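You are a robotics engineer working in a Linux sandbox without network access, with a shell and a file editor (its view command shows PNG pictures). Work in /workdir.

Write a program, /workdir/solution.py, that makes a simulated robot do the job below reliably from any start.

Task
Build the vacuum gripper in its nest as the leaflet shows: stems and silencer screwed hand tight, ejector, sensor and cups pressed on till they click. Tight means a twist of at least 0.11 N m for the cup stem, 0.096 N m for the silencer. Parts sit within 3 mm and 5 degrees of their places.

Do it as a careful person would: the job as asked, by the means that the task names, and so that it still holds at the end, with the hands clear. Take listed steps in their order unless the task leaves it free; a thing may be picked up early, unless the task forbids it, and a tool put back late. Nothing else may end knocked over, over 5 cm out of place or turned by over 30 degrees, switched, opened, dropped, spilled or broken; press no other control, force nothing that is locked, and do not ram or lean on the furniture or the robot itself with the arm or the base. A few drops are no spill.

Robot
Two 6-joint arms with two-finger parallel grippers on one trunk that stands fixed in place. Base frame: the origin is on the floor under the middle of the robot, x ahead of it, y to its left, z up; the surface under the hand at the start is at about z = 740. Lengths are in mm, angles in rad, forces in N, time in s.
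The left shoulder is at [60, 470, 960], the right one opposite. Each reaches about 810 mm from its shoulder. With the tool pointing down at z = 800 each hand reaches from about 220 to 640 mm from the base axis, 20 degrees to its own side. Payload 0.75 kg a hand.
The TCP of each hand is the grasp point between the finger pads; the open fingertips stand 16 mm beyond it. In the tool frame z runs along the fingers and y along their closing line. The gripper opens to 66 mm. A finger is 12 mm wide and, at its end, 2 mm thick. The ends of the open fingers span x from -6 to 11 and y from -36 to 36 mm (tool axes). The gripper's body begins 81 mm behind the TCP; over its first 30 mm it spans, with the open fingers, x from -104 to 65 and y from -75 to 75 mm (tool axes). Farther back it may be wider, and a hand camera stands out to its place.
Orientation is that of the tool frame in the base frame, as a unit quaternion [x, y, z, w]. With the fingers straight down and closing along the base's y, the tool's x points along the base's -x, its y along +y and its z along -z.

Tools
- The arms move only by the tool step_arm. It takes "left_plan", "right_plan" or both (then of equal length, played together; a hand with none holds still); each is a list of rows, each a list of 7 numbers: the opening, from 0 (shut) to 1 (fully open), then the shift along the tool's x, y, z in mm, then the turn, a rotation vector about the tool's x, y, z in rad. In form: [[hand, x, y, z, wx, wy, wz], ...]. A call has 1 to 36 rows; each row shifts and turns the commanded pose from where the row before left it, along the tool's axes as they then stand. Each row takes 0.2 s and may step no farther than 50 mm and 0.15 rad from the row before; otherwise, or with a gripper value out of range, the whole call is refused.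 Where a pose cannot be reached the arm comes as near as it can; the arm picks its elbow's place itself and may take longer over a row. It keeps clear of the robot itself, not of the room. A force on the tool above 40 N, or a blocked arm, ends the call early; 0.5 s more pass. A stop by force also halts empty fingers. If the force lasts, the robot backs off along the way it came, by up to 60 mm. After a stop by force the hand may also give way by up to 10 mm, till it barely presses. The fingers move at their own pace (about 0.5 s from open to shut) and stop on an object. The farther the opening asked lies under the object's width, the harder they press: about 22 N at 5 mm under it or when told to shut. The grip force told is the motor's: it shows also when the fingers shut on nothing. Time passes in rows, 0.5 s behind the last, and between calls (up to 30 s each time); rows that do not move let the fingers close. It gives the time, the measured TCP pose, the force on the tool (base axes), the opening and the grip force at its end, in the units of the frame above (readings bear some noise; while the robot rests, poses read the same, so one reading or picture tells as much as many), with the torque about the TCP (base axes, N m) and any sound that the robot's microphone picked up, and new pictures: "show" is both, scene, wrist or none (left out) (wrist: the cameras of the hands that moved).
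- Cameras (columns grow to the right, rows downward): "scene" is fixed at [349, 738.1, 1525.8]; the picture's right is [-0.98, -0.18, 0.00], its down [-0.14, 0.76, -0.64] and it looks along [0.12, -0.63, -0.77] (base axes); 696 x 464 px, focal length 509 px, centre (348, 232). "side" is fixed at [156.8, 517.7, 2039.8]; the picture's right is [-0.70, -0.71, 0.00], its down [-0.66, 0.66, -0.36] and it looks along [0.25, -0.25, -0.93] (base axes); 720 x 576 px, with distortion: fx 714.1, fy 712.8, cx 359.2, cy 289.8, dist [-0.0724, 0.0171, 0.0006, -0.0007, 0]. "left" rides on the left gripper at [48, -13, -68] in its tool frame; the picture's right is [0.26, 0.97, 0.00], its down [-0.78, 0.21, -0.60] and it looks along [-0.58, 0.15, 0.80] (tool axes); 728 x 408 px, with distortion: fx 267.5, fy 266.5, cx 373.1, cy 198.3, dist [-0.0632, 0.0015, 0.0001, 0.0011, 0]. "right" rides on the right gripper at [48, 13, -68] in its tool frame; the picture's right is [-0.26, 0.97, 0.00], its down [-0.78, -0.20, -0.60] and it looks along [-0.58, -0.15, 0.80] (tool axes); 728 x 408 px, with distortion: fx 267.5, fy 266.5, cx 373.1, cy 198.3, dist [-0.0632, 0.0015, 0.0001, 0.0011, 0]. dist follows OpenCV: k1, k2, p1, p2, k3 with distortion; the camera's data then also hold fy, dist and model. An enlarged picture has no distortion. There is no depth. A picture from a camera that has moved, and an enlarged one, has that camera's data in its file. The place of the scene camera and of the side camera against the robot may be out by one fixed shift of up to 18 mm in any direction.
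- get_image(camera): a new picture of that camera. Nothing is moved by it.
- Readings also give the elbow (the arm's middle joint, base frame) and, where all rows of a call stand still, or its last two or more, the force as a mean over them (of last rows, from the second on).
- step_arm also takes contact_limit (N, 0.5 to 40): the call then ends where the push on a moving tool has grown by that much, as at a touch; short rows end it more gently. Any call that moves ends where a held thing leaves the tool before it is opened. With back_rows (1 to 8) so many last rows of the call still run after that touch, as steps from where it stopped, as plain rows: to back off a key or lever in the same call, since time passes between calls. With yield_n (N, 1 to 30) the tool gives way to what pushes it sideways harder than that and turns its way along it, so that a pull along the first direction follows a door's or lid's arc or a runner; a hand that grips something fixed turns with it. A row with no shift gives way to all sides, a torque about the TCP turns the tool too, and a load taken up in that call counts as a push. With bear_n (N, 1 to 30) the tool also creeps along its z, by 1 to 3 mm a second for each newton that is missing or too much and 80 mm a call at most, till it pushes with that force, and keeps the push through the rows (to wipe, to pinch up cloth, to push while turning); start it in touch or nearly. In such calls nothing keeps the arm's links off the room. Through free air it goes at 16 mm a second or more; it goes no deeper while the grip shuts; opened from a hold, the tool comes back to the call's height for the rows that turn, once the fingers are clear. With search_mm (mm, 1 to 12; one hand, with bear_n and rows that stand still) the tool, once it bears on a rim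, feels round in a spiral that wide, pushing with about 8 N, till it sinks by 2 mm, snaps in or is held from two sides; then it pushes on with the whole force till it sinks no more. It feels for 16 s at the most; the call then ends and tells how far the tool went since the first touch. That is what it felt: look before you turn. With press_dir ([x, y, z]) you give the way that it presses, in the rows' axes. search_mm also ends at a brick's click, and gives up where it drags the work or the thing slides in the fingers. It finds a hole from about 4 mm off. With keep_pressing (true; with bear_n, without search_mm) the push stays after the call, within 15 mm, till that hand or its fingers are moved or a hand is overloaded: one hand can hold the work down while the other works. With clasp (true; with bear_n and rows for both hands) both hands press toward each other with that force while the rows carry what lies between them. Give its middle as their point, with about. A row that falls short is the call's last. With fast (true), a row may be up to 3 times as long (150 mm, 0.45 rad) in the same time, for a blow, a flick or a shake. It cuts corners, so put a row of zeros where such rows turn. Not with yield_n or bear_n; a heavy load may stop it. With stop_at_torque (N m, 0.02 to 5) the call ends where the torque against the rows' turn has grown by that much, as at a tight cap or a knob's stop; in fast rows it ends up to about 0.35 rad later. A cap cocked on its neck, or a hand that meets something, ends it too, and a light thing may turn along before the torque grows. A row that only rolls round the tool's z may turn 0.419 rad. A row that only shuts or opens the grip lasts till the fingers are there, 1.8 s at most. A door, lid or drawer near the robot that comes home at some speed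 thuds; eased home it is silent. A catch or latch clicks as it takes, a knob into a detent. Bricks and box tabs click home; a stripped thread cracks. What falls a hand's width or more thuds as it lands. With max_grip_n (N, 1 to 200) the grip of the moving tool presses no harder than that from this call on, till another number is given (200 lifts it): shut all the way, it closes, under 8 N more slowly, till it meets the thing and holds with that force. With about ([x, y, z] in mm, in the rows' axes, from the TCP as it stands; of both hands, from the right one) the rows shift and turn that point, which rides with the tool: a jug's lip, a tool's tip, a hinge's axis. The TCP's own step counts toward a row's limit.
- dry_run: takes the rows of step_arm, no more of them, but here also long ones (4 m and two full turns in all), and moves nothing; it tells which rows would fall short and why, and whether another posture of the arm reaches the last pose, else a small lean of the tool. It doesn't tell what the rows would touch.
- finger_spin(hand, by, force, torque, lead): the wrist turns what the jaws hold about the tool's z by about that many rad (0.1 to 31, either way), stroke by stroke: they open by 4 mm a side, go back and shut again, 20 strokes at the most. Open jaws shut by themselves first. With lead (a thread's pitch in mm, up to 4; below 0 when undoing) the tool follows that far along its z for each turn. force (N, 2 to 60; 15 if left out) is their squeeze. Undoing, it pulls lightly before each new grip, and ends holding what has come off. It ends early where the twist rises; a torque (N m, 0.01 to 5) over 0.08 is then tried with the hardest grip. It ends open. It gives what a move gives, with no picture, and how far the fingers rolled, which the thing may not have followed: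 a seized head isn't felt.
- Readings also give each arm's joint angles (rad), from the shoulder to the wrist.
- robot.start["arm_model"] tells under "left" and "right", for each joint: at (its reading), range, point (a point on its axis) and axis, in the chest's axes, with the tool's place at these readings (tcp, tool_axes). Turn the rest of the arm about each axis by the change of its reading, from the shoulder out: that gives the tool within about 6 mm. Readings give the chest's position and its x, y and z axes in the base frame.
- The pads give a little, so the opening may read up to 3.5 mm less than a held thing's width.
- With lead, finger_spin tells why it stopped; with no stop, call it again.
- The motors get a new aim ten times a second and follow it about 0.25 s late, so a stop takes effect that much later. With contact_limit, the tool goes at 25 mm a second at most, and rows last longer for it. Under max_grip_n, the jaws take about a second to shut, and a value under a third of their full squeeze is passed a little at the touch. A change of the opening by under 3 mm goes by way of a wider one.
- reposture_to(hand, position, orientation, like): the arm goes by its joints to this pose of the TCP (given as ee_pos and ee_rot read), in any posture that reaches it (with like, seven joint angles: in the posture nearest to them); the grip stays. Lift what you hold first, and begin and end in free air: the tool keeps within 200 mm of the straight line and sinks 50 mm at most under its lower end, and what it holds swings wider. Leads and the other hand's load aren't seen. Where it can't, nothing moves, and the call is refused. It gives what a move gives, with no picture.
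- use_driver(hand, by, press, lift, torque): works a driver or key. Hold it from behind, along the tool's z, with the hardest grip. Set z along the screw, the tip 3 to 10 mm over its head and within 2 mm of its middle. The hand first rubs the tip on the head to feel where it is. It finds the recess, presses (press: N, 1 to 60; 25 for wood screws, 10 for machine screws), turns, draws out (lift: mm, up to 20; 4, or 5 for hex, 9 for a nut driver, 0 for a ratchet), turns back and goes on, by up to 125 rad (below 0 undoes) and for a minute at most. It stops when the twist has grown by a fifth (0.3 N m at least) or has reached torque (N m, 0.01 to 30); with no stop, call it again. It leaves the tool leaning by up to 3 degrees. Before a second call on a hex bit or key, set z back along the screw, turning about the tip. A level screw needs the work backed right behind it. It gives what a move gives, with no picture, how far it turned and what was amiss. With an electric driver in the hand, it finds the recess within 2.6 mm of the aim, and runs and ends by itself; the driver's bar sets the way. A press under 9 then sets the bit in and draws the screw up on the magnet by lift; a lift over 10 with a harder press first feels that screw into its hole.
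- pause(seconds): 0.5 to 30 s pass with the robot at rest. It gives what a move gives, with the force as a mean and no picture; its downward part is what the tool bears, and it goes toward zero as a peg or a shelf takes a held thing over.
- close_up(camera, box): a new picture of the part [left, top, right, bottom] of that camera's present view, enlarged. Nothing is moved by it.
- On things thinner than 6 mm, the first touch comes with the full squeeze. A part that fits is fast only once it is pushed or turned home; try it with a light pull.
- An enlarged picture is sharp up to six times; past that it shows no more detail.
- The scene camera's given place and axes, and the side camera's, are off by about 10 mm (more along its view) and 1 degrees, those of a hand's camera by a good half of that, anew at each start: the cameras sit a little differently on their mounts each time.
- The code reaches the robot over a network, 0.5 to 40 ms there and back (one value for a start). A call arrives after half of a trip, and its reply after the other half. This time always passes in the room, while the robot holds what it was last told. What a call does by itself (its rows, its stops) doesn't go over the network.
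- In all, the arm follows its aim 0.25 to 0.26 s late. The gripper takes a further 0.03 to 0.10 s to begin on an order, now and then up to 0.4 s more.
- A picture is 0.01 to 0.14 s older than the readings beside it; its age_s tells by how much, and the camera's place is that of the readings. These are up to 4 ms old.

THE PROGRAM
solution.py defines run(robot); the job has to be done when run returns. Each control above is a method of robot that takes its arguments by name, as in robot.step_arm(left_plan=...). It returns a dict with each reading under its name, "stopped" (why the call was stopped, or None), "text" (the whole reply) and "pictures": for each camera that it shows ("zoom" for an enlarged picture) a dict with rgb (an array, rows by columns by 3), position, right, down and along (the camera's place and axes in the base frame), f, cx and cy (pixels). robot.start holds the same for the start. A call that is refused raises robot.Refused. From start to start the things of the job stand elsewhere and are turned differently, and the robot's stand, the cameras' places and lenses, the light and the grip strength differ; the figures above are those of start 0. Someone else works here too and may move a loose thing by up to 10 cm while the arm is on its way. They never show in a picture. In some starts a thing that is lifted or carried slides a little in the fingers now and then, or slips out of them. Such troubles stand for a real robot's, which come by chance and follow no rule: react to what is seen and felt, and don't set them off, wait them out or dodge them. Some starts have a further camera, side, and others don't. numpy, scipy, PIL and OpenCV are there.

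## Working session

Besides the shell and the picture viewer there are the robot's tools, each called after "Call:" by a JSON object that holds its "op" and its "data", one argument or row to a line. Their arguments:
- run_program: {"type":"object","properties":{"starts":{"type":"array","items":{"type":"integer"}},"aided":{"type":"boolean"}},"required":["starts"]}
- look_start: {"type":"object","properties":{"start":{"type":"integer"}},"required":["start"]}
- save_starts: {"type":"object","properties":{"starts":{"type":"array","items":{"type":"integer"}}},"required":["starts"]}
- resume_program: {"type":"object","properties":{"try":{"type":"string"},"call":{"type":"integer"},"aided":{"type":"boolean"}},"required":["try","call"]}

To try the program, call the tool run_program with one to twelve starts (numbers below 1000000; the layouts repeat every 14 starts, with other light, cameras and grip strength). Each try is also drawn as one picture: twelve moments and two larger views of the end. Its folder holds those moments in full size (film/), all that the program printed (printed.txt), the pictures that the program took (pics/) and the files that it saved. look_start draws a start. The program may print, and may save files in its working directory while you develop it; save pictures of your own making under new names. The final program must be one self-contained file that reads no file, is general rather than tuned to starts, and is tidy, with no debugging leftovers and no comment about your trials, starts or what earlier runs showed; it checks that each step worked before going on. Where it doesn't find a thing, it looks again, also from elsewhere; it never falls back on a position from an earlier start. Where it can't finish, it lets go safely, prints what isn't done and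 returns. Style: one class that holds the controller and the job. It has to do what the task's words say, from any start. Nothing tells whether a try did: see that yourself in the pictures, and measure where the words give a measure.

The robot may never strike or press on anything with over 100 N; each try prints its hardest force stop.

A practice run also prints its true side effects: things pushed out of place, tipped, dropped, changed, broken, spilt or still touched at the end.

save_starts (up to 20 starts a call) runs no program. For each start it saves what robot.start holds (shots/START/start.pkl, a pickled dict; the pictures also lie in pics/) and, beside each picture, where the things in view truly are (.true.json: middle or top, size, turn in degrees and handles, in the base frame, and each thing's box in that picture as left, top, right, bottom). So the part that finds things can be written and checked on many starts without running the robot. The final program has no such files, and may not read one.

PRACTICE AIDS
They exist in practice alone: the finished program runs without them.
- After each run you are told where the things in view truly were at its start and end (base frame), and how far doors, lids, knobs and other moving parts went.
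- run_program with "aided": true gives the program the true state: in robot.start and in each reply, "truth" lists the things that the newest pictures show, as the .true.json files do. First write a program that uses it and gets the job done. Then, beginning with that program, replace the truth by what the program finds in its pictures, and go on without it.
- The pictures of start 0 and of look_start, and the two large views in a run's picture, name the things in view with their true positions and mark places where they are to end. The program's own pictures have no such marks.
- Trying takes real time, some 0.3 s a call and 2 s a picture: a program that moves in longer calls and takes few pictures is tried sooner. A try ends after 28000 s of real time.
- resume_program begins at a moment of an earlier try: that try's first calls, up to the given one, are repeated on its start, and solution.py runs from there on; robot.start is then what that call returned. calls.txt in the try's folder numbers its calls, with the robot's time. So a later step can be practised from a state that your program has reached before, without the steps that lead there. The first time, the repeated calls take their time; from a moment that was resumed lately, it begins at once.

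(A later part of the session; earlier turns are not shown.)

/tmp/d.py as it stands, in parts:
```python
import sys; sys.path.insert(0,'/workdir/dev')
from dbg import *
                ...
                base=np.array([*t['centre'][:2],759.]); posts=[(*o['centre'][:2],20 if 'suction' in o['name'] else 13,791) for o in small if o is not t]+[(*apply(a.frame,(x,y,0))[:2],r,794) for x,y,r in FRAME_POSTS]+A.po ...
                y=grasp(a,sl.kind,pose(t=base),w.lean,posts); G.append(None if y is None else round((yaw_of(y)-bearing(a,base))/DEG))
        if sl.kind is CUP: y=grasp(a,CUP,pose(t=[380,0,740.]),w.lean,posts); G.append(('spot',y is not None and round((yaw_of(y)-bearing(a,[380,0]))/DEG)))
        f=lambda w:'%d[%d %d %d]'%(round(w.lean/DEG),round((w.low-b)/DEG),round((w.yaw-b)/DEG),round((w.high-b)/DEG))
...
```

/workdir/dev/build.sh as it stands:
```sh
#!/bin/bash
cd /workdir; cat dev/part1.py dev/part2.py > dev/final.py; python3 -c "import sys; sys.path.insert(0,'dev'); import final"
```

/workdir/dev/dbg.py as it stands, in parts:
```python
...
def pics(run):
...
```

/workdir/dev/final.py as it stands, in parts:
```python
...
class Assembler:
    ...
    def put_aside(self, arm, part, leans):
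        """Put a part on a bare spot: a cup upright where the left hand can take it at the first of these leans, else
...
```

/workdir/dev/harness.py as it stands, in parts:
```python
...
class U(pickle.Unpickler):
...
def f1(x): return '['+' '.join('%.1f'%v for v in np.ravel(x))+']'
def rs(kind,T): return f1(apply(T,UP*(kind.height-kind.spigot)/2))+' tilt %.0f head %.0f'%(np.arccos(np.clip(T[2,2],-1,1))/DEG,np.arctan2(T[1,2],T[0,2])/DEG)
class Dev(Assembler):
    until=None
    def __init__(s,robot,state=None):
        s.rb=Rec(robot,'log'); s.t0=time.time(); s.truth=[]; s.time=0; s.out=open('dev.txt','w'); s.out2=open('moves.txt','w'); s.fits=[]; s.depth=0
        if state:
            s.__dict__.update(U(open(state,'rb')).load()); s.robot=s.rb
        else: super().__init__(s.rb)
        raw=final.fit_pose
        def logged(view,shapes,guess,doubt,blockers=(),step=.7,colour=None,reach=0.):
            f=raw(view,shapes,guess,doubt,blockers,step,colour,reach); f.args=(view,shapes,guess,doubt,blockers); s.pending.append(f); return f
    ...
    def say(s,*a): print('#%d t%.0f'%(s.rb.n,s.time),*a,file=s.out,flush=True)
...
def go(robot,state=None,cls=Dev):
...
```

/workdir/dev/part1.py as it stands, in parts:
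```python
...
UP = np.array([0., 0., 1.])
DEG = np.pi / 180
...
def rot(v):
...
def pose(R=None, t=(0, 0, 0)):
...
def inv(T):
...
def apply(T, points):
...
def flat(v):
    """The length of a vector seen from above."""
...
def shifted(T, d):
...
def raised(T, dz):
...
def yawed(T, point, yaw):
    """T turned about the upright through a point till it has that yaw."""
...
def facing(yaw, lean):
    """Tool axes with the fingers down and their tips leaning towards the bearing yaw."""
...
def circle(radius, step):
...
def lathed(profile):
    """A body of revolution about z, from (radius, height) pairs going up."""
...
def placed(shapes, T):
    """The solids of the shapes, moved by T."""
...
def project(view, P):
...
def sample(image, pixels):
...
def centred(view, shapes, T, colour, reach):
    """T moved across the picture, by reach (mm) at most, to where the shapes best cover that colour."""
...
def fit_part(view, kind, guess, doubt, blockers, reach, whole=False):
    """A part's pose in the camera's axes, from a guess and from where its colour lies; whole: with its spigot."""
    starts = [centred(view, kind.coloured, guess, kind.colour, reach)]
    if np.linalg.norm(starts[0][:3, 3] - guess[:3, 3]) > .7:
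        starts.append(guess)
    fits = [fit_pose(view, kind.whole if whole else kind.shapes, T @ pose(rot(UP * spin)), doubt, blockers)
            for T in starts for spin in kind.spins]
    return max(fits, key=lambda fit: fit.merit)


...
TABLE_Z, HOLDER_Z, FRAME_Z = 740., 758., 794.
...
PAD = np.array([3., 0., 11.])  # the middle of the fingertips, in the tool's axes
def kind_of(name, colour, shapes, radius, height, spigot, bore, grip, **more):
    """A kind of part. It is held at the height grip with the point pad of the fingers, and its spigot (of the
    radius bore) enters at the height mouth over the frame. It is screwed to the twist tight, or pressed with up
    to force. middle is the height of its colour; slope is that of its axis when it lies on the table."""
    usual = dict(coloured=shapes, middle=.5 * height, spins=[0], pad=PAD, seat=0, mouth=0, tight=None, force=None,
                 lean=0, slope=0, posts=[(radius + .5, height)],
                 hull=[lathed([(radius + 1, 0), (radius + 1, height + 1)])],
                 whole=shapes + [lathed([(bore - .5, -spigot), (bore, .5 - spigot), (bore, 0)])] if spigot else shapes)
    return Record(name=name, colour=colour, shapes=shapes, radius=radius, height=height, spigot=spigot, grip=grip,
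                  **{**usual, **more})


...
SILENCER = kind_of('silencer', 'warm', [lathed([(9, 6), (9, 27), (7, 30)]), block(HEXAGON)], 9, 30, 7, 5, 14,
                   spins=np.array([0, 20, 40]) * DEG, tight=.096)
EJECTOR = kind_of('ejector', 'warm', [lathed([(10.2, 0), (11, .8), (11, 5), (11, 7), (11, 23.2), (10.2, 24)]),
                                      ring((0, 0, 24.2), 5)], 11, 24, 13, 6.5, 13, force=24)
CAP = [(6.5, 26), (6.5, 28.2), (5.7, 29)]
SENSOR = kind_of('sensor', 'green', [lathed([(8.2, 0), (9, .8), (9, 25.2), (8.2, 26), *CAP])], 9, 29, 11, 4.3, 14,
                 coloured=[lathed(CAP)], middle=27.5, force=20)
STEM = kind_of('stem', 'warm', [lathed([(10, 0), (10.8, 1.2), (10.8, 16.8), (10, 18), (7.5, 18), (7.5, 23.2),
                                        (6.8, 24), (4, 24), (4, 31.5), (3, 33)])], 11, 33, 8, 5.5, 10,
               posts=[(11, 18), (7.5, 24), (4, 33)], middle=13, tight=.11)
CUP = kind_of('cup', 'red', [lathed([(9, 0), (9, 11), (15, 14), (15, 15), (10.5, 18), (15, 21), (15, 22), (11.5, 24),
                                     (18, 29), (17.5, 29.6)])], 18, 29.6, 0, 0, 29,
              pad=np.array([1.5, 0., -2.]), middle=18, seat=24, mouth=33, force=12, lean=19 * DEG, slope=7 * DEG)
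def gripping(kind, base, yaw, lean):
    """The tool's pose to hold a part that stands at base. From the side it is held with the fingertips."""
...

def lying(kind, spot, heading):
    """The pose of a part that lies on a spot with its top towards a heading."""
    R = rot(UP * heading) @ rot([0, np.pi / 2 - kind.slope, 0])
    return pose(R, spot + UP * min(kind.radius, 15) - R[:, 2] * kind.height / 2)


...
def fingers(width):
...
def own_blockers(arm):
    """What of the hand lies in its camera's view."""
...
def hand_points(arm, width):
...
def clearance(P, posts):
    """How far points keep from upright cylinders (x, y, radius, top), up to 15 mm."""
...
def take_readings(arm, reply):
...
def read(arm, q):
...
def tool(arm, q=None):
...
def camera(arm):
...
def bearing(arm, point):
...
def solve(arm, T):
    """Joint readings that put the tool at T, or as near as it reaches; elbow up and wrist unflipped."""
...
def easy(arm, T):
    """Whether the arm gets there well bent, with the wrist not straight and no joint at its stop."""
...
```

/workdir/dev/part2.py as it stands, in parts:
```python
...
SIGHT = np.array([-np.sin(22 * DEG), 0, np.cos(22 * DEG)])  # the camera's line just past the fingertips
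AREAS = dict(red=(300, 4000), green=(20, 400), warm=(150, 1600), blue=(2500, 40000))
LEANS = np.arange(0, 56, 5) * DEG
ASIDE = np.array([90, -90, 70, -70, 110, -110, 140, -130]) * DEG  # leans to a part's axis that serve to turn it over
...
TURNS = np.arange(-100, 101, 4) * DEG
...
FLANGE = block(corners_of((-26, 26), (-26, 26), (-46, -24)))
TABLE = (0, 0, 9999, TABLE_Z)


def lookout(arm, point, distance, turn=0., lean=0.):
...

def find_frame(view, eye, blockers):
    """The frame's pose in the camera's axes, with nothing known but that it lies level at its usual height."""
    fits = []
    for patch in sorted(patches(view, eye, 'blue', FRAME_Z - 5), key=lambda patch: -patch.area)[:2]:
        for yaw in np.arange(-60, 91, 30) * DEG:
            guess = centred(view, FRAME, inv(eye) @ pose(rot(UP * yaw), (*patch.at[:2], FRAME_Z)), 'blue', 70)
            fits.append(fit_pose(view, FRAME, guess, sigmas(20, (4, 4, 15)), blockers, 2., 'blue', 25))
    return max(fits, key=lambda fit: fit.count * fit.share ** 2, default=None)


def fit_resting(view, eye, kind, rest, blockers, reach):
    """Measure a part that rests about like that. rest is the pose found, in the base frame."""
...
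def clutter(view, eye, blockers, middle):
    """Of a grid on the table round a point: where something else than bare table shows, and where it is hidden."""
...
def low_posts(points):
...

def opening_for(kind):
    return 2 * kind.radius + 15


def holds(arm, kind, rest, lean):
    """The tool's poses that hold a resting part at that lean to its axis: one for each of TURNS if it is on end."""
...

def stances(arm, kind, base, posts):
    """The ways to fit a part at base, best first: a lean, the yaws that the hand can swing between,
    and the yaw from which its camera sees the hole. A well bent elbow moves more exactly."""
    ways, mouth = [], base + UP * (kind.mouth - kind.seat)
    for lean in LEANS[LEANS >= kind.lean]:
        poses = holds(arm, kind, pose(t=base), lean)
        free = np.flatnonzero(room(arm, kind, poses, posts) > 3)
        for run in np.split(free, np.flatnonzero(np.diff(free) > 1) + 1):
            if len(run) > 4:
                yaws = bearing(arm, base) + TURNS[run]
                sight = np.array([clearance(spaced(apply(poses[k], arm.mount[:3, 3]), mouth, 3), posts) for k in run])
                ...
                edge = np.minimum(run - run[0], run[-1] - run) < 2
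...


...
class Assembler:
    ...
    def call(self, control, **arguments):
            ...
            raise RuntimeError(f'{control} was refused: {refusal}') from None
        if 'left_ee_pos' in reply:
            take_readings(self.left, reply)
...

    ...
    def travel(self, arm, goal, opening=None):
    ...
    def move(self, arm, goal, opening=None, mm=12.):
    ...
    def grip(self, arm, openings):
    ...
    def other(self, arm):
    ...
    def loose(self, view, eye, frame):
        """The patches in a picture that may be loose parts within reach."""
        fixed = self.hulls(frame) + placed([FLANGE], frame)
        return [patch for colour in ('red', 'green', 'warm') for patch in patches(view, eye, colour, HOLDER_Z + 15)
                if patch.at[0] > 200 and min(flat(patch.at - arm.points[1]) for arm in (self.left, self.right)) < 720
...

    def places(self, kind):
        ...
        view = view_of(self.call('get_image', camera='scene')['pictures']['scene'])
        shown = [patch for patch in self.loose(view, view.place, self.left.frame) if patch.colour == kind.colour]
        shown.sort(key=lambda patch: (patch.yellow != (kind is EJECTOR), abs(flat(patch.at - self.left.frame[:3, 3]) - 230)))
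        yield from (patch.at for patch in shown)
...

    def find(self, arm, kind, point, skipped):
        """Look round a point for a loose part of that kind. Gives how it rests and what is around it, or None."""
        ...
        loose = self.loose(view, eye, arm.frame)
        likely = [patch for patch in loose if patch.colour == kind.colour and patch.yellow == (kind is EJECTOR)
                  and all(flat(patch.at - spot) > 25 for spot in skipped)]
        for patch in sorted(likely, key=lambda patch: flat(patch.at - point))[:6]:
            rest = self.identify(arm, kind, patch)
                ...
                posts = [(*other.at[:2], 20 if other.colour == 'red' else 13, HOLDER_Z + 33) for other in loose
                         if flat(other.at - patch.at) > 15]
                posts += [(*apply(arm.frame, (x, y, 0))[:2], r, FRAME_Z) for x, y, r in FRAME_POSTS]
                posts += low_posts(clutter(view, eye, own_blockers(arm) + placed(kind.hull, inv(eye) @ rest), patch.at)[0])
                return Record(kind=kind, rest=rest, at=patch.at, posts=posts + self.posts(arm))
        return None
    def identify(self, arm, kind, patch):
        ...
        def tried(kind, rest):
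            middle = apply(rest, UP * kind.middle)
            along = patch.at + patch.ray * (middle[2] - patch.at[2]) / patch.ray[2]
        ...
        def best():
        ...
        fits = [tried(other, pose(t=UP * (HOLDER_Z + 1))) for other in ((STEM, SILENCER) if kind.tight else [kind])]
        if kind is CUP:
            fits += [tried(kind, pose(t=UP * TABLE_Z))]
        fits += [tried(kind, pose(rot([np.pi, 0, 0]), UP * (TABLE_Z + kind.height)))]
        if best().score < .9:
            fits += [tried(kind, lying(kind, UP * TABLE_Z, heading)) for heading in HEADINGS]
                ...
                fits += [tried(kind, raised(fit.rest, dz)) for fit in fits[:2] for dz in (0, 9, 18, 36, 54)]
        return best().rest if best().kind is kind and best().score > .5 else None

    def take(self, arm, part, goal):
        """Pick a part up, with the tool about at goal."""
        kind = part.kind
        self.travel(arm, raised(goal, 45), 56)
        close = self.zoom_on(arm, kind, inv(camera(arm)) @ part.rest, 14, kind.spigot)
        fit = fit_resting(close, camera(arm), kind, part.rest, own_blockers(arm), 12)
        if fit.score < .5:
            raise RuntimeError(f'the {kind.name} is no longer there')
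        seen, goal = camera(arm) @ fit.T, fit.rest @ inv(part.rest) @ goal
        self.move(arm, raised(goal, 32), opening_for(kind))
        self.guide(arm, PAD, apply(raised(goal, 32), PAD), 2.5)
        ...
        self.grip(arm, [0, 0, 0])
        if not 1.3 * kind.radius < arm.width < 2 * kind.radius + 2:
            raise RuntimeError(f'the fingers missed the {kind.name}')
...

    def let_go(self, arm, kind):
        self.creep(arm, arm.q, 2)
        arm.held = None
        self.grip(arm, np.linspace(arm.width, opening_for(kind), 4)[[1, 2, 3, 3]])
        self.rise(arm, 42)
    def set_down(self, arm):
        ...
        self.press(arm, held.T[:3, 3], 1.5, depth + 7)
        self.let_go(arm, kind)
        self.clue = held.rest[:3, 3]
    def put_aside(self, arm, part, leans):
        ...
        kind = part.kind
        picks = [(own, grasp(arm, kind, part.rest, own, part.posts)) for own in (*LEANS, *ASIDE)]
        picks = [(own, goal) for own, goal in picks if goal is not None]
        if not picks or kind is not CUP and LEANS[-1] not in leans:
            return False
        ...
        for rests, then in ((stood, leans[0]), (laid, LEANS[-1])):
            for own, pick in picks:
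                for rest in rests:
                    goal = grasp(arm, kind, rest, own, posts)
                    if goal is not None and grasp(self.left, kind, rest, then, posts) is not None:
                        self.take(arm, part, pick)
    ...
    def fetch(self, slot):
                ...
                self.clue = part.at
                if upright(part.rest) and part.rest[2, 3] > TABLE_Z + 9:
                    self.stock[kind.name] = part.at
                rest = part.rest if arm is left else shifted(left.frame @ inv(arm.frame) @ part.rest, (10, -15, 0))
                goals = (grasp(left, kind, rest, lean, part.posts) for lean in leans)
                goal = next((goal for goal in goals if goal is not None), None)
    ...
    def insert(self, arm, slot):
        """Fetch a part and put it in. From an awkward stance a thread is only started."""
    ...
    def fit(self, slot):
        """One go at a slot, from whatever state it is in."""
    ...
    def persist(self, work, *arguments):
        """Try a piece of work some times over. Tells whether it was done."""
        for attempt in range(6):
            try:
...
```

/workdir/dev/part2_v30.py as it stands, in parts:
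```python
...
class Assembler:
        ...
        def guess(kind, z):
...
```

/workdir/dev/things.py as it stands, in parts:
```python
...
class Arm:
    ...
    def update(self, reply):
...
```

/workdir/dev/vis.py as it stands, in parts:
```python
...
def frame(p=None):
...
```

View /workdir/view/m.png

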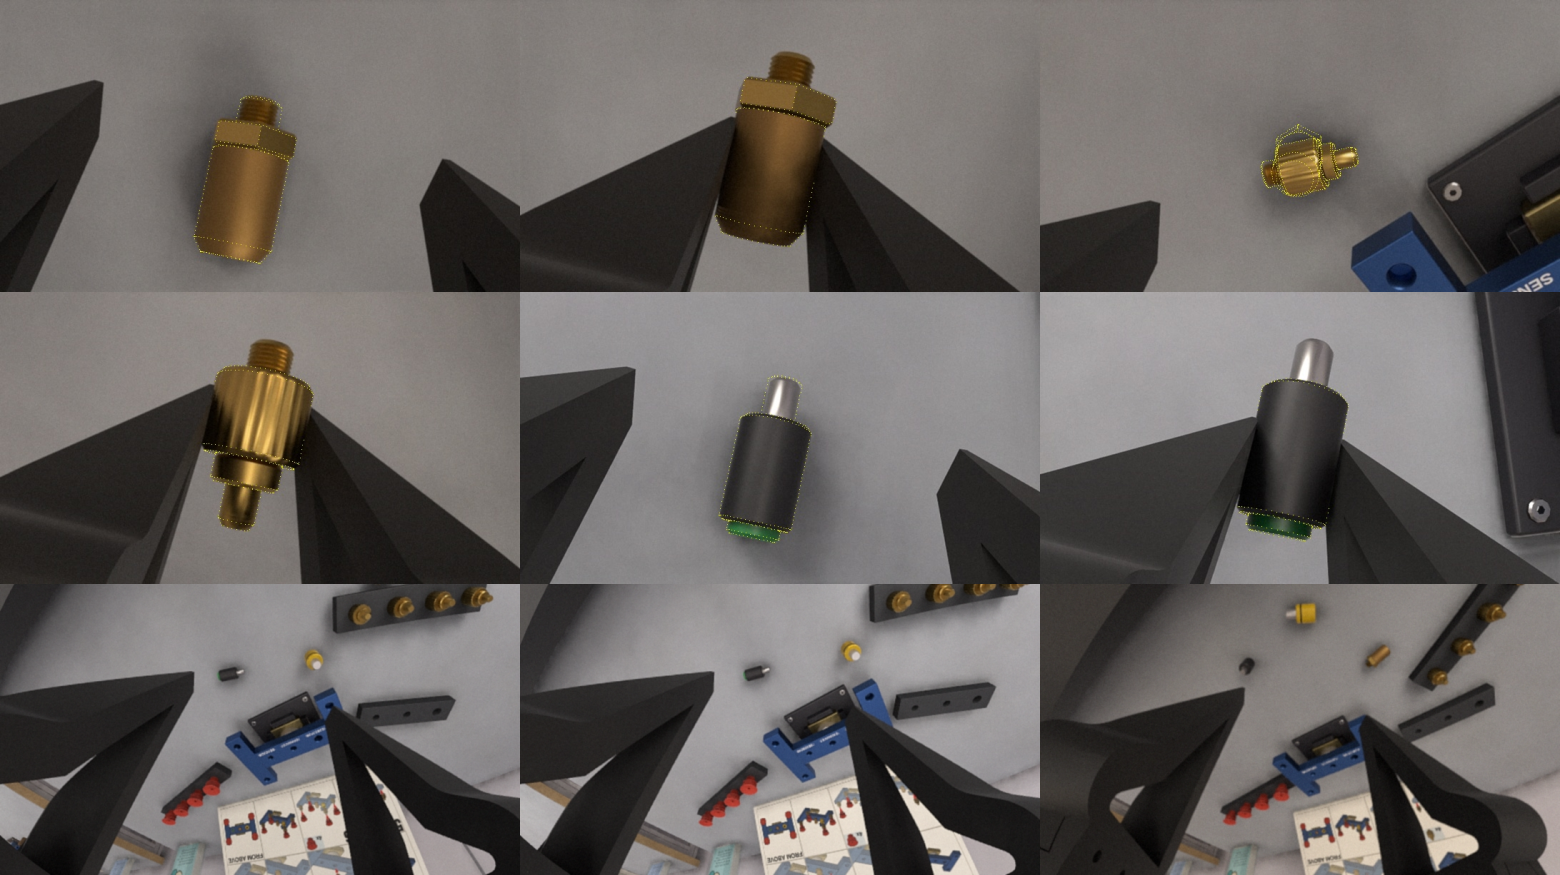

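```bash
cd /workdir; python3 - <<'E'
def rep(s,a,b,n=1):
    assert s.count(a)>=1,a
    if n==1: assert s.count(a)==1,(s.count(a),a)
    return s.replace(a,b)
s=open('dev/part1.py').read()
s=rep(s,'''    starts = [centred(view, kind.coloured, guess, kind.colour, reach)]
    if np.linalg.norm(starts[0][:3, 3] - guess[:3, 3]) > .7:
        starts.append(guess)
''','''    starts = [centred(view, kind.coloured, guess, kind.colour, reach)]
    if np.linalg.norm(starts[0][:3, 3] - guess[:3, 3]) > .7:
        starts.append(guess)
    if whole and kind.body != kind.colour:
        starts.append(centred(view, kind.shapes, guess, kind.body, reach))
''')
s=rep(s,"usual = dict(coloured=shapes, middle","usual = dict(body=colour, coloured=shapes, middle")
s=rep(s,"coloured=[lathed(CAP)], middle","body='dark', coloured=[lathed(CAP)], middle")
s=rep(s,"def lying(kind",'''def side_hold(kind, lean):
    """The tool's pose in the axes of a part that it holds by its sides, at that lean to its axis."""
    return gripping(kind, np.zeros(3), np.pi * (lean < 0), lean)


def end_holds(kind):
    """The tool's poses in the axes of a lying part that it holds by its ends."""
    turns = [rot(UP * lean) @ [[0, 0, 1], [side, 0, 0], [0, side, 0]] for lean in (0, .45, -.45) for side in (1, -1)]
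    return [pose(R, UP * (kind.height - kind.spigot) / 2 - R @ PAD) for R in turns]


def span(kind, hold):
    """A part's width between the fingers."""
    return kind.height + kind.spigot if abs(hold[2, 1]) > .7 else 2 * kind.radius


def lying(kind''')
open('dev/part1.py','w').write(s)

s=open('dev/part2.py').read()
s=rep(s,"warm=(150, 1600), blue","warm=(150, 1600), dark=(200, 1100), blue")
s=rep(s,"TABLE = (0, 0, 9999, TABLE_Z)\n","TABLE = (0, 0, 9999, TABLE_Z)\nGAP = 15.  # by how much the fingers open wider than a part\n")
a=s.index("def opening_for("); b=s.index("def stances(")
s=s[:a]+'''def ways_round(arm, rest, hold):
    """The tool's poses for a hold on a resting part: one for each of TURNS if the part stands on end."""
    T, base = rest @ hold, rest[:3, 3]
    return [yawed(T, base, bearing(arm, base) + turn) for turn in TURNS] if abs(rest[2, 2]) > .95 else [T]


def room(arm, opening, poses, posts, brush=False):
    """For each pose, how far the open hand keeps from other things and from the leaflet's side of the table;
    negative where the arm does not get there easily. With brush, the fingertips may touch low things."""
    hand, posts = hand_points(arm, opening), np.reshape(posts, (-1, 4))
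    low, back = posts[:, 3] <= HOLDER_Z, max(arm.frame[0, 3] + 70, apply(poses[0], PAD)[0] + 50)
    out = np.full(len(poses), -1.)
    for k, T in enumerate(poses):
        if T[2, 2] < -.4 and easy(arm, T) and easy(arm, raised(T, 5)):
            P = apply(T, hand)
            out[k] = min(clearance(P, posts[~low]), clearance(P[hand[:, 2] < -30], np.vstack([TABLE, posts[low]])),
                         max(1 + 3 * clearance(P, posts[low]), 4.1 * brush),
                         (back + .5 * (P[:, 2] - TABLE_Z) - P[:, 0]).min())
    return out


def grasp(arm, kind, rest, hold, posts, brush=False):
    """The best pose of the tool for a hold on a resting part, or None."""
    poses = ways_round(arm, rest, hold)
    free = minimum_filter1d(room(arm, span(kind, hold) + GAP, poses, posts, brush), 3, mode='nearest')
    worth = np.where(free > 4, np.minimum(free, 12) - 2 * abs(TURNS[:len(poses)]), -99)
    return poses[worth.argmax()] if free.max() > 4 else None


'''+s[b:]
s=rep(s,"""        poses = holds(arm, kind, pose(t=base), lean)
        free = np.flatnonzero(room(arm, kind, poses, posts) > 3)""","""        poses = ways_round(arm, pose(t=base), side_hold(kind, lean))
        free = np.flatnonzero(room(arm, 2 * kind.radius + GAP, poses, posts) > 3)""")
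s=rep(s,"for colour in ('red', 'green', 'warm') for patch","for colour in ('red', 'green', 'warm', 'dark') for patch")
s=rep(s,"""self.left.frame) if patch.colour == kind.colour]
        shown.sort(key=lambda patch: (patch.yellow != (kind is EJECTOR), abs(""","""self.left.frame) if likeness(kind, patch)]
        shown.sort(key=lambda patch: (-likeness(kind, patch), abs(""")
s=rep(s,"""if patch.colour == kind.colour and patch.yellow == (kind is EJECTOR)
                  and all(flat(patch.at - spot) > 25 for spot in skipped)]
        for patch in sorted(likely, key=lambda patch: flat(patch.at - point))[:6]:""","""if likeness(kind, patch) and all(flat(patch.at - spot) > 25 for spot in skipped)]
        for patch in sorted(likely, key=lambda patch: (-likeness(kind, patch), flat(patch.at - point)))[:6]:""")
s=rep(s,"def find_frame(",'''def likeness(kind, patch):
    """How much a patch looks like a kind of part: 2 by its telling colour, 1 by that of its body, else 0."""
    return (patch.colour == kind.body) if patch.colour != kind.colour else 1 + (patch.yellow == (kind is EJECTOR))


def find_frame(''')
s=rep(s,"if flat(other.at - patch.at) > 15]","if other.colour != 'dark' and flat(other.at - patch.at) > 25]")
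s=rep(s,"""                posts += low_posts(clutter(view, eye, own_blockers(arm) + placed(kind.hull, inv(eye) @ rest), patch.at)[0])
""","""                blockers = own_blockers(arm) + placed(kind.hull + kind.whole, inv(eye) @ rest)
                posts += low_posts(clutter(view, eye, blockers, patch.at)[0])
""")
s=rep(s,"middle = apply(rest, UP * kind.middle)","middle = apply(rest, UP * (kind.middle if patch.colour == kind.colour else kind.height / 2))")
s=rep(s,"""        if kind is CUP:
            fits += [tried(kind, pose(t=UP * TABLE_Z))]
        fits += [tried(kind, pose(rot([np.pi, 0, 0]), UP * (TABLE_Z + kind.height)))]
        if best().score < .9:""","""        fits += [tried(kind, pose(t=UP * (TABLE_Z + kind.spigot))),
                 tried(kind, pose(rot([np.pi, 0, 0]), UP * (TABLE_Z + kind.height)))]
        if best().score < .62:""")
s=rep(s,"best().score > .5 else None","best().score > .46 else None")
s=rep(s,"""        kind = part.kind
        self.travel(arm, raised(goal, 45), 56)""","""        kind, width = part.kind, span(part.kind, inv(part.rest) @ goal)
        self.travel(arm, raised(goal, 45), 56)""")
s=rep(s,"""        if fit.score < .5:
            raise RuntimeError(f'the {kind.name} is no longer there')""","""        if fit.score < .42:
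            raise RuntimeError(f'the {kind.name} is no longer there')""")
s=rep(s,"""fit.rest @ inv(part.rest) @ goal
        self.move(arm, raised(goal, 32), opening_for(kind))""","""fit.rest @ inv(part.rest) @ goal
        self.move(arm, raised(goal, 32), width + GAP)""")
s=rep(s,"if not 1.3 * kind.radius < arm.width < 2 * kind.radius + 2:","if not .65 * width < arm.width < width + 2:")
s=rep(s,"def let_go(self, arm, kind):","def let_go(self, arm):")
s=rep(s,"np.linspace(arm.width, opening_for(kind), 4)","np.linspace(arm.width, min(arm.width + GAP + 3, 66), 4)")
s=rep(s,"self.let_go(arm, kind)","self.let_go(arm)",0)
s=rep(s,"opening_for(kind)","2 * kind.radius + GAP",0)
s=rep(s,"""        picks = [(own, grasp(arm, kind, part.rest, own, part.posts)) for own in (*LEANS, *ASIDE)]
        picks = [(own, goal) for own, goal in picks if goal is not None]
""","""        holds = [side_hold(kind, lean) for lean in (*LEANS, *ASIDE)] + end_holds(kind)
        picks = [(hold, grasp(arm, kind, part.rest, hold, part.posts, brush)) for brush in (False, True) for hold in holds]
        picks = [(hold, goal) for hold, goal in picks if goal is not None]
""")
s=rep(s,"""            for own, pick in picks:
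                for rest in rests:
                    goal = grasp(arm, kind, rest, own, posts)
                    if goal is not None and grasp(self.left, kind, rest, then, posts) is not None:""","""            for hold, pick in picks:
                for rest in rests:
                    goal = grasp(arm, kind, rest, hold, posts)
                    if goal is not None and grasp(self.left, kind, rest, side_hold(kind, then), posts) is not None:""")
s=rep(s,"grasp(left, kind, rest, lean, part.posts)","grasp(left, kind, rest, side_hold(kind, lean), part.posts)")
s=rep(s,"part.rest[2, 3] > TABLE_Z + 9","part.rest[2, 3] > HOLDER_Z - 5")
open('dev/part2.py','w').write(s)
E
bash dev/build.sh; sed -i 's/pose(t=base),w.lean/pose(t=base),side_hold(sl.kind,w.lean)/; s/740.\]),w.lean/740.]),side_hold(CUP,w.lean)/' /tmp/d.py
cat > /tmp/f.py <<'E'
"""offline: replay find/put_aside planning on logged pictures"""
import sys; sys.path.insert(0,'/workdir/dev')
from harness import *
def load(run,cp): 
    A=Assembler.__new__(Assembler); A.__dict__.update(U(open(f'runs/{run}/cp{cp}.pkl','rb')).load()); return A
def fake(A,arm,L,n):
    by={e['n']:e for e in L}; r=next(by[k]['r'] for k in range(n,0,-1) if 'left_ee_pos' in by[k]['r']); take_readings(arm,r); v=by[n]['views'][arm.name]
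    A.visit=lambda a,g:v
    def zoom(a,P):
        u=project(v,P); lo=u.min(0); hi=u.max(0); k=min(728/(hi-lo)[0],408/(hi-lo)[1],6); c=(lo+hi)/2
        z=Record(size=np.array([728,408]),f=v.f*k,centre=np.array([364,204])-(c-v.centre)*k,dist=np.zeros(5),maps=None)
        g=np.indices((408,728))[::-1].transpose(1,2,0); Pn=np.dstack([(g-z.centre)/z.f,np.ones((408,728))]); z.rgb=sample(v.rgb,project(v,Pn)); return z
    A.zoom=zoom; return v
for run,cp,n,kind,pt in (('031_start2',49,52,SILENCER,(368,345)),('031_start2',213,216,SENSOR,(389,148)),('031_start2',213,253,SENSOR,(389,148)),('032_start5',162,165,SENSOR,(336,151)),('031_start2',171,193,EJECTOR,(400,231))):
    L=pics(run); A=load(run,cp); A.stock={}; v=fake(A,A.left,L,n)
    print([(p.colour,f1(p.at[:2]),int(p.area)) for p in A.loose(v,camera(A.left),A.left.frame)])
    t=time.time(); part=A.find(A.left,kind,np.array([*pt,0.]),[]); print(kind.name,part and rs(kind,part.rest),part and len(part.posts),'%.1fs'%(time.time()-t))
    if part:
        t=time.time(); H=[side_hold(kind,l) for l in (*LEANS,*ASIDE)]+end_holds(kind); N=[round(l/DEG) for l in (*LEANS,*ASIDE)]+['e%d'%k for k in range(6)]
        for b in (False,True): print('  ',[nm for nm,h in zip(N,H) if grasp(A.left,kind,part.rest,h,part.posts,b) is not None],'%.1fs'%(time.time()-t))
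E
python3 /tmp/f.py
```

```text
[('green', '[574.9 295.4]', 131), ('warm', '[355.9 356.4]', 527), ('warm', '[387.5 309.8]', 508), ('warm', '[401.3 354.7]', 501), ('warm', '[415.7 399.8]', 504), ('warm', '[430.0 444.8]', 517), ('warm', '[598.0 397.8]', 818)]
silencer None None 96.0s
[('warm', '[432.0 442.0]', 531), ('warm', '[417.8 397.9]', 538), ('warm', '[403.1 352.8]', 501), ('warm', '[388.9 307.7]', 462), ('warm', '[411.2 239.3]', 406), ('dark', '[375.5 131.4]', 456)]
sensor None None 10.2s
[('warm', '[403.9 352.1]', 479), ('warm', '[421.9 396.5]', 323), ('warm', '[389.0 307.3]', 476), ('warm', '[411.3 237.2]', 411), ('dark', '[371.7 115.3]', 468)]
sensor None None 7.8s
[('red', '[549.9 -31.9]', 1124), ('red', '[556.3 -99.6]', 1087), ('red', '[564.9 -195.4]', 2065), ('warm', '[280.6 224.4]', 568), ('warm', '[403.0 418.5]', 543), ('warm', '[428.5 378.2]', 534), ('warm', '[377.5 275.4]', 520), ('warm', '[453.8 337.8]', 536), ('warm', '[381.9 -564.4]', 816), ('dark', '[377.1 271.9]', 291), ('dark', '[287.4 122.1]', 336)]
sensor None None 10.0s
[('red', '[586.5 -129.8]', 3904), ('green', '[576.4 298.2]', 123), ('warm', '[355.4 351.2]', 530), ('warm', '[430.1 443.4]', 526), ('warm', '[416.0 398.9]', 521), ('warm', '[401.4 353.7]', 500), ('warm', '[387.7 308.7]', 493), ('warm', '[406.7 246.0]', 454)]
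ejector None None 29.7s
```

```bash
cd /workdir; python3 - <<'E'
s=open('/tmp/f.py').read()
s=s[:s.index("for run,cp,n")]+'''
for run,cp,n,kind,rest in (('031_start2',49,52,SILENCER,lying(SILENCER,np.array([366.3,356.8,739.2]),87*DEG)),('031_start2',213,216,SENSOR,lying(SENSOR,np.array([382.,120,740]),-107*DEG)),('032_start5',162,165,SENSOR,pose(rot([np.pi,0,0]),(290,114,769))),('031_start2',171,193,EJECTOR,pose(rot([np.pi,0,0]),(421.3,240.3,763)))):
    L=pics(run); A=load(run,cp); A.stock={}; v=fake(A,A.left,L,n); A.identify=lambda *a:rest
    t=time.time(); part=A.find(A.left,kind,rest[:3,3],[]); print(kind.name,part and rs(kind,part.rest),part and len(part.posts),'%.1fs'%(time.time()-t))
    t=time.time(); H=[side_hold(kind,l) for l in (*LEANS,*ASIDE)]+end_holds(kind); N=[round(l/DEG) for l in (*LEANS,*ASIDE)]+['e%d'%k for k in range(6)]
    for b in (False,True): print('  ',[nm for nm,h in zip(N,H) if grasp(A.left,kind,part.rest,h,part.posts,b) is not None],'%.1fs'%(time.time()-t))
    def take(arm,part,pick): arm.held=Record(); h=inv(pick)@part.rest; print('   pick own %.0f'%(np.arctan2(-h[0,2],-h[2,2])/DEG),f1(h[:3,2]))
    def sd(arm): print('   to',rs(kind,arm.held.rest),'lean %.0f'%(np.arccos(-arm.held.goal[2,2])/DEG)); arm.held=None
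    A.take=take; A.set_down=sd; t=time.time(); print(A.put_aside(A.left,part,list(LEANS)),'%.1fs'%(time.time()-t))
'''
open('/tmp/f.py','w').write(s)
E
python3 /tmp/f.py
```

```text
silencer [366.1 353.3 748.2] tilt 90 head 87 418 0.4s
   [] 0.1s
   [] 0.2s
False 0.2s
sensor [383.6 125.3 749.0] tilt 90 head -107 547 0.2s
   [50, 55, 90, -90, 70, -70, 110, -110, 140, 'e0', 'e1', 'e2', 'e3', 'e4'] 0.1s
   [50, 55, 90, -90, 70, -70, 110, -110, 140, 'e0', 'e1', 'e2', 'e3', 'e4'] 0.1s
   pick own 50 [-0.8 -0.0 -0.6]
   to [445.3 38.6 749.0] tilt 90 head 165 lean 40
True 0.2s
sensor [290.0 114.0 760.0] tilt 180 head -90 375 0.1s
   [140, -130] 0.3s
   [140, -130] 0.6s
   pick own 140 [-0.6 -0.0 0.8]
   to [362.8 124.8 749.0] tilt 90 head -120 lean 50
True 1.6s
ejector [421.3 240.3 757.5] tilt 180 head -90 846 0.2s
   [140, -130] 0.7s
   [140, -130] 1.3s
False 2.2s
```

```bash
cd /workdir; cat > /tmp/g.py <<'E'
exec(open('/tmp/f.py').read().split("for run,cp,n")[0])
kind=SILENCER; rest=lying(SILENCER,np.array([366.3,356.8,739.2]),87*DEG)
L=pics('031_start2'); A=load('031_start2',49); A.stock={}; v=fake(A,A.left,L,52); A.identify=lambda *a:rest
part=A.find(A.left,kind,rest[:3,3],[]); arm=A.left; posts=np.array(part.posts); low=posts[:,3]<=758
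hand=hand_points(arm,52)
for h in end_holds(kind):
    T=rest@h; P=apply(T,hand); print(f1(T[:3,2]),easy(arm,T),f1(solve(arm,T)),'hard %.1f body %.1f fing %.1f'%(clearance(P,posts[~low]),clearance(P[hand[:,2]<-30],np.vstack([TABLE,posts[low]])),clearance(P,posts[low])))
im=v.rgb.astype(np.uint8)[...,::-1].copy(); im=cv2.resize(im,None,fx=3,fy=3)
for x,y,r,t in posts:
    u=project(v,apply(inv(camera(arm)),[x,y,746 if t<=758 else 773])); cv2.circle(im,tuple(((u+.5)*3).astype(int)),2 if t<=758 else 6,(0,255,0) if t<=758 else (0,0,255),-1)
cv2.imwrite('view/m.png',im[:750,600:1700])
E
python3 /tmp/g.py
```

```text
[0.0 0.0 -1.0] True [0.4 0.4 2.2 0.0 0.5 0.3] hard -8.1 body 15.0 fing -2.3
[0.0 0.0 -1.0] True [0.4 0.4 2.2 0.0 0.5 -2.8] hard -2.6 body 15.0 fing -1.1
[-0.4 0.0 -0.9] True [0.3 0.6 1.8 0.2 1.1 0.1] hard -11.4 body 15.0 fing -2.5
[-0.4 0.0 -0.9] False [0.3 0.6 1.8 0.2 1.1 -3.0] hard -11.8 body 15.0 fing -2.4
[0.4 -0.0 -0.9] False [0.5 0.3 2.5 -2.0 0.2 2.5] hard 7.5 body 15.0 fing -0.5
[0.4 -0.0 -0.9] False [0.5 0.3 2.5 -2.1 0.2 -0.6] hard 9.2 body 15.0 fing -0.5
```

View /workdir/view/m.png

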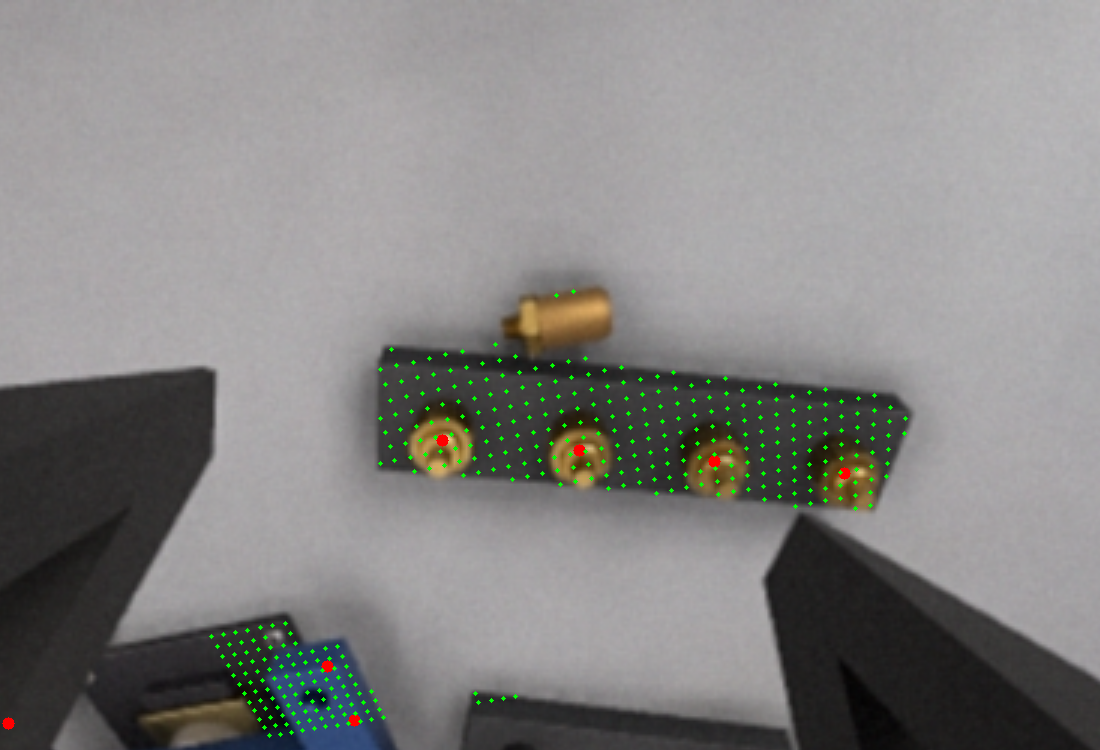

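```bash
cd /workdir; cat > dev/ed.py <<'E'
class Ed:
    def __init__(s,p): s.p='/workdir/dev/'+p; s.s=open(s.p).read()
    def __call__(s,a,b,n=1):
        c=s.s.count(a); assert c>=1 and (n==0 or c==n),(c,a); s.s=s.s.replace(a,b); return s
    def between(s,a,b,new):
        i=s.s.index(a); j=s.s.index(b,i); s.s=s.s[:i]+new+s.s[j:]; return s
    def save(s): open(s.p,'w').write(s.s)
E
python3 - <<'E'
import sys; sys.path.insert(0,'dev')
from ed import Ed
e=Ed('part1.py')
e("""    turns = [rot(UP * lean) @ [[0, 0, 1], [side, 0, 0], [0, side, 0]] for lean in (0, .45, -.45) for side in (1, -1)]""",
"""    turns = [rot(UP * lean) @ [[0, 0, 1], [side, 0, 0], [0, side, 0]]
             for lean in (0, .15, -.15, .35, -.35, .6, -.6) for side in (1, -1)]""")
e("pad=np.array([1.5, 0., -2.]), middle=18","pad=np.array([1.5, 0., -2.]), middle=20")
e.save()
e=Ed('part2.py')
e("def find_frame(",'''def at_height(patch, z):
    return patch.at + patch.ray * (z - patch.at[2]) / patch.ray[2]


def posts_of(patch):
    """The part of a patch as upright cylinders, were it in a holder."""
    kind = max((STEM, EJECTOR, SENSOR, CUP), key=lambda kind: likeness(kind, patch))
    x, y, _ = at_height(patch, HOLDER_Z + kind.middle)
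    return [(x, y, radius + 1, HOLDER_Z + top) for radius, top in kind.posts]


def find_frame(''')
e.between("                posts = [(*other.at[:2], 20","                posts += [(*apply(arm.frame, (x","""                posts = [post for other in loose for post in posts_of(other)
                         if other.colour != 'dark' and flat(other.at - patch.at) > 25]
""")
e("""            along = patch.at + patch.ray * (middle[2] - patch.at[2]) / patch.ray[2]
            return fit_resting(close, eye, kind, shifted(rest, along - middle), blockers, 10)""","""            return fit_resting(close, eye, kind, shifted(rest, at_height(patch, middle[2]) - middle), blockers, 10)""")
e("min(clearance(P, posts[~low]), clearance(P[hand[:, 2] < -30], np.vstack([TABLE, posts[low]])),\n                         max(1 + 3 * clearance(P, posts[low]), 4.1 * brush),",
  "min(clearance(P, posts[~low]) + 3 * brush, max(1 + 3 * clearance(P, posts[low]), 4.1 * brush),\n                         clearance(P[hand[:, 2] < -30], np.vstack([TABLE, posts[low]])),")
e.save()
E
bash dev/build.sh; sed -i "s/range(6)\]/range(14)]/" /tmp/f.py; python3 /tmp/f.py | head -5
cat > dev/e_drop.py <<'E'
from harness import *
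class Drop(Dev):
    """drops each listed slot's part once, in the normal flow"""
    PLAN={1:('holder',(14,6),0),2:('frame',(10,-20),0),3:('table',(400,250),.5),4:('holder',(-16,3),0),7:('table',(400,20),1.0),8:('table',(380,-10),-1)}
    SKIP=(5,6,9,10)
    def engage(s,arm,slot,way):
        k=[x is slot for x in s.slots].index(True)
        if k in s.PLAN and not getattr(slot,'dropped',0):
            slot.dropped=1; where,xy,tilt=s.PLAN[k]; T=tool(arm)
            if where=='holder': goal=shifted(T,(*xy,0))
            else:
                p=np.array([*xy,890.]) if where=='table' else apply(arm.frame,(*xy,80)); lean=np.arctan2(-arm.held.T[0,2],-arm.held.T[2,2])
                R=facing(bearing(arm,p)+(1.2 if tilt else 0),lean+tilt*.9); goal=pose(R,p-R@PAD)
            (s.move if where=='holder' else s.travel)(arm,goal)
            arm.held=None; s.grip(arm,[66]*5); s.clue=apply(tool(arm),PAD); s.say('DROPPED',slot.kind.name,f1(s.clue)); raise RuntimeError('dropped')
        super().engage(arm,slot,way)
    def run(s):
        if not s.slots: s.persist(s.survey)
        for k,slot in enumerate(s.slots):
            for key,v in dict(height=None,fast=False,turned=0,twists=[]).items(): vars(slot).setdefault(key,v)
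            if k not in s.SKIP and not slot.done and not s.persist(s.fit,slot):
                s.say('GAVE UP'); s.persist(s.finish)
        s.persist(s.level); s.persist(s.finish)
E
cat > solution.py <<'E'
import sys; sys.path.insert(0,'/workdir/dev')
import harness, e_drop
def run(robot): harness.go(robot,'/workdir/runs/031_start2/cp49.pkl',cls=e_drop.Drop)
E
sed -i 's/for attempt in range(6)/for attempt in range(self.TRIES)/; s/^    BETWEEN = \(.*\)$/    BETWEEN = \1\n    TRIES = 6/' dev/part2.py; sed -i 's/^    until=None/    until=None; TRIES=4/' dev/harness.py; bash dev/build.sh
```

```text
silencer [366.1 353.3 748.2] tilt 90 head 87 426 0.3s
   [] 0.1s
   ['e1'] 0.2s
False 0.2s
sensor [383.6 125.3 749.0] tilt 90 head -107 555 0.3s
```

Call:
{"op": "resume_program", "data": {
  "try": "031_start2",
  "call": 49,
  "aided": true
}}

```text
start 2: the program ran to its end; ended at 1535 s after 1012 calls; force stops 0; side effects: none; picture: runs/033_start2/film.png
truly, at the start (base frame, mm): silencer middle [584.0, 340.0, 770.0], turned -113.0 degrees; ejector cartridge middle [605.0, 390.0, 764.0], turned -113.0 degrees; vacuum sensor middle [563.0, 291.0, 766.0], turned -113.0 degrees; cup stem middle [434.0, 440.0, 771.0], turned -109.0 degrees; cup stem middle [419.0, 394.0, 771.0], turned -109.0 degrees; cup stem middle [404.0, 349.0, 771.0], turned -109.0 degrees; cup stem middle [389.0, 303.0, 771.0], turned -109.0 degrees; suction cup middle [555.0, -52.0, 773.0], turned -74.0 degrees; suction cup middle [573.0, -115.0, 773.0], turned -74.0 degrees; suction cup middle [591.0, -179.0, 773.0], turned -74.0 degrees; suction cup middle [609.0, -242.0, 773.0], turned -74.0 degrees; stem holder middle [411.0, 372.0, 749.0], turned -109.0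 degrees; gripper frame middle [524.0, 150.0, 771.0], turned -90.0 degrees; cup holder middle [582.0, -147.0, 752.0], turned -74.0 degrees; fittings holder middle [584.0, 340.0, 749.0], turned -113.0 degrees
truly, at the end (base frame, mm): silencer middle [524.0, 150.0, 806.0], turned -178.0 degrees; ejector cartridge middle [524.0, 193.0, 800.0], turned -159.0 degrees; vacuum sensor middle [675.0, 138.0, 758.0], turned -150.0 degrees; cup stem middle [434.0, 440.0, 771.0], turned -109.0 degrees; cup stem middle [419.0, 395.0, 771.0], turned -109.0 degrees; cup stem middle [476.0, 71.0, 807.0], turned -160.0 degrees; cup stem middle [574.0, 73.0, 807.0], turned 65.0 degrees; suction cup middle [503.0, 41.0, 755.0], turned -164.0 degrees; suction cup middle [188.0, -46.0, 754.0], turned 72.0 degrees; suction cup middle [476.0, 71.0, 833.0], turned -67.0 degrees; suction cup middle [609.0, -242.0, 773.0], turned -74.0 degrees; stem holder middle [411.0, 372.0, 749.0], turned -109.0 degrees; fittings holder middle [584.0, 340.0, 749.0], turned -113.0 degrees; gripper frame middle [524.0, 150.0, 771.0], turned -89.0 degrees; cup holder middle [582.0, -147.0, 752.0], turned -74.0 degrees
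Trouble: dropped
Trouble: dropped
Trouble: no sensor is found within reach
Trouble: no sensor is found within reach
Trouble: no sensor is found within reach
Trouble: dropped
Trouble: dropped
Trouble: dropped
Trouble: the frame is not seen
Trouble: the frame is not seen
Trouble: the frame is not seen
Trouble: dropped
calls 1012 sim 1536 real 2362
```

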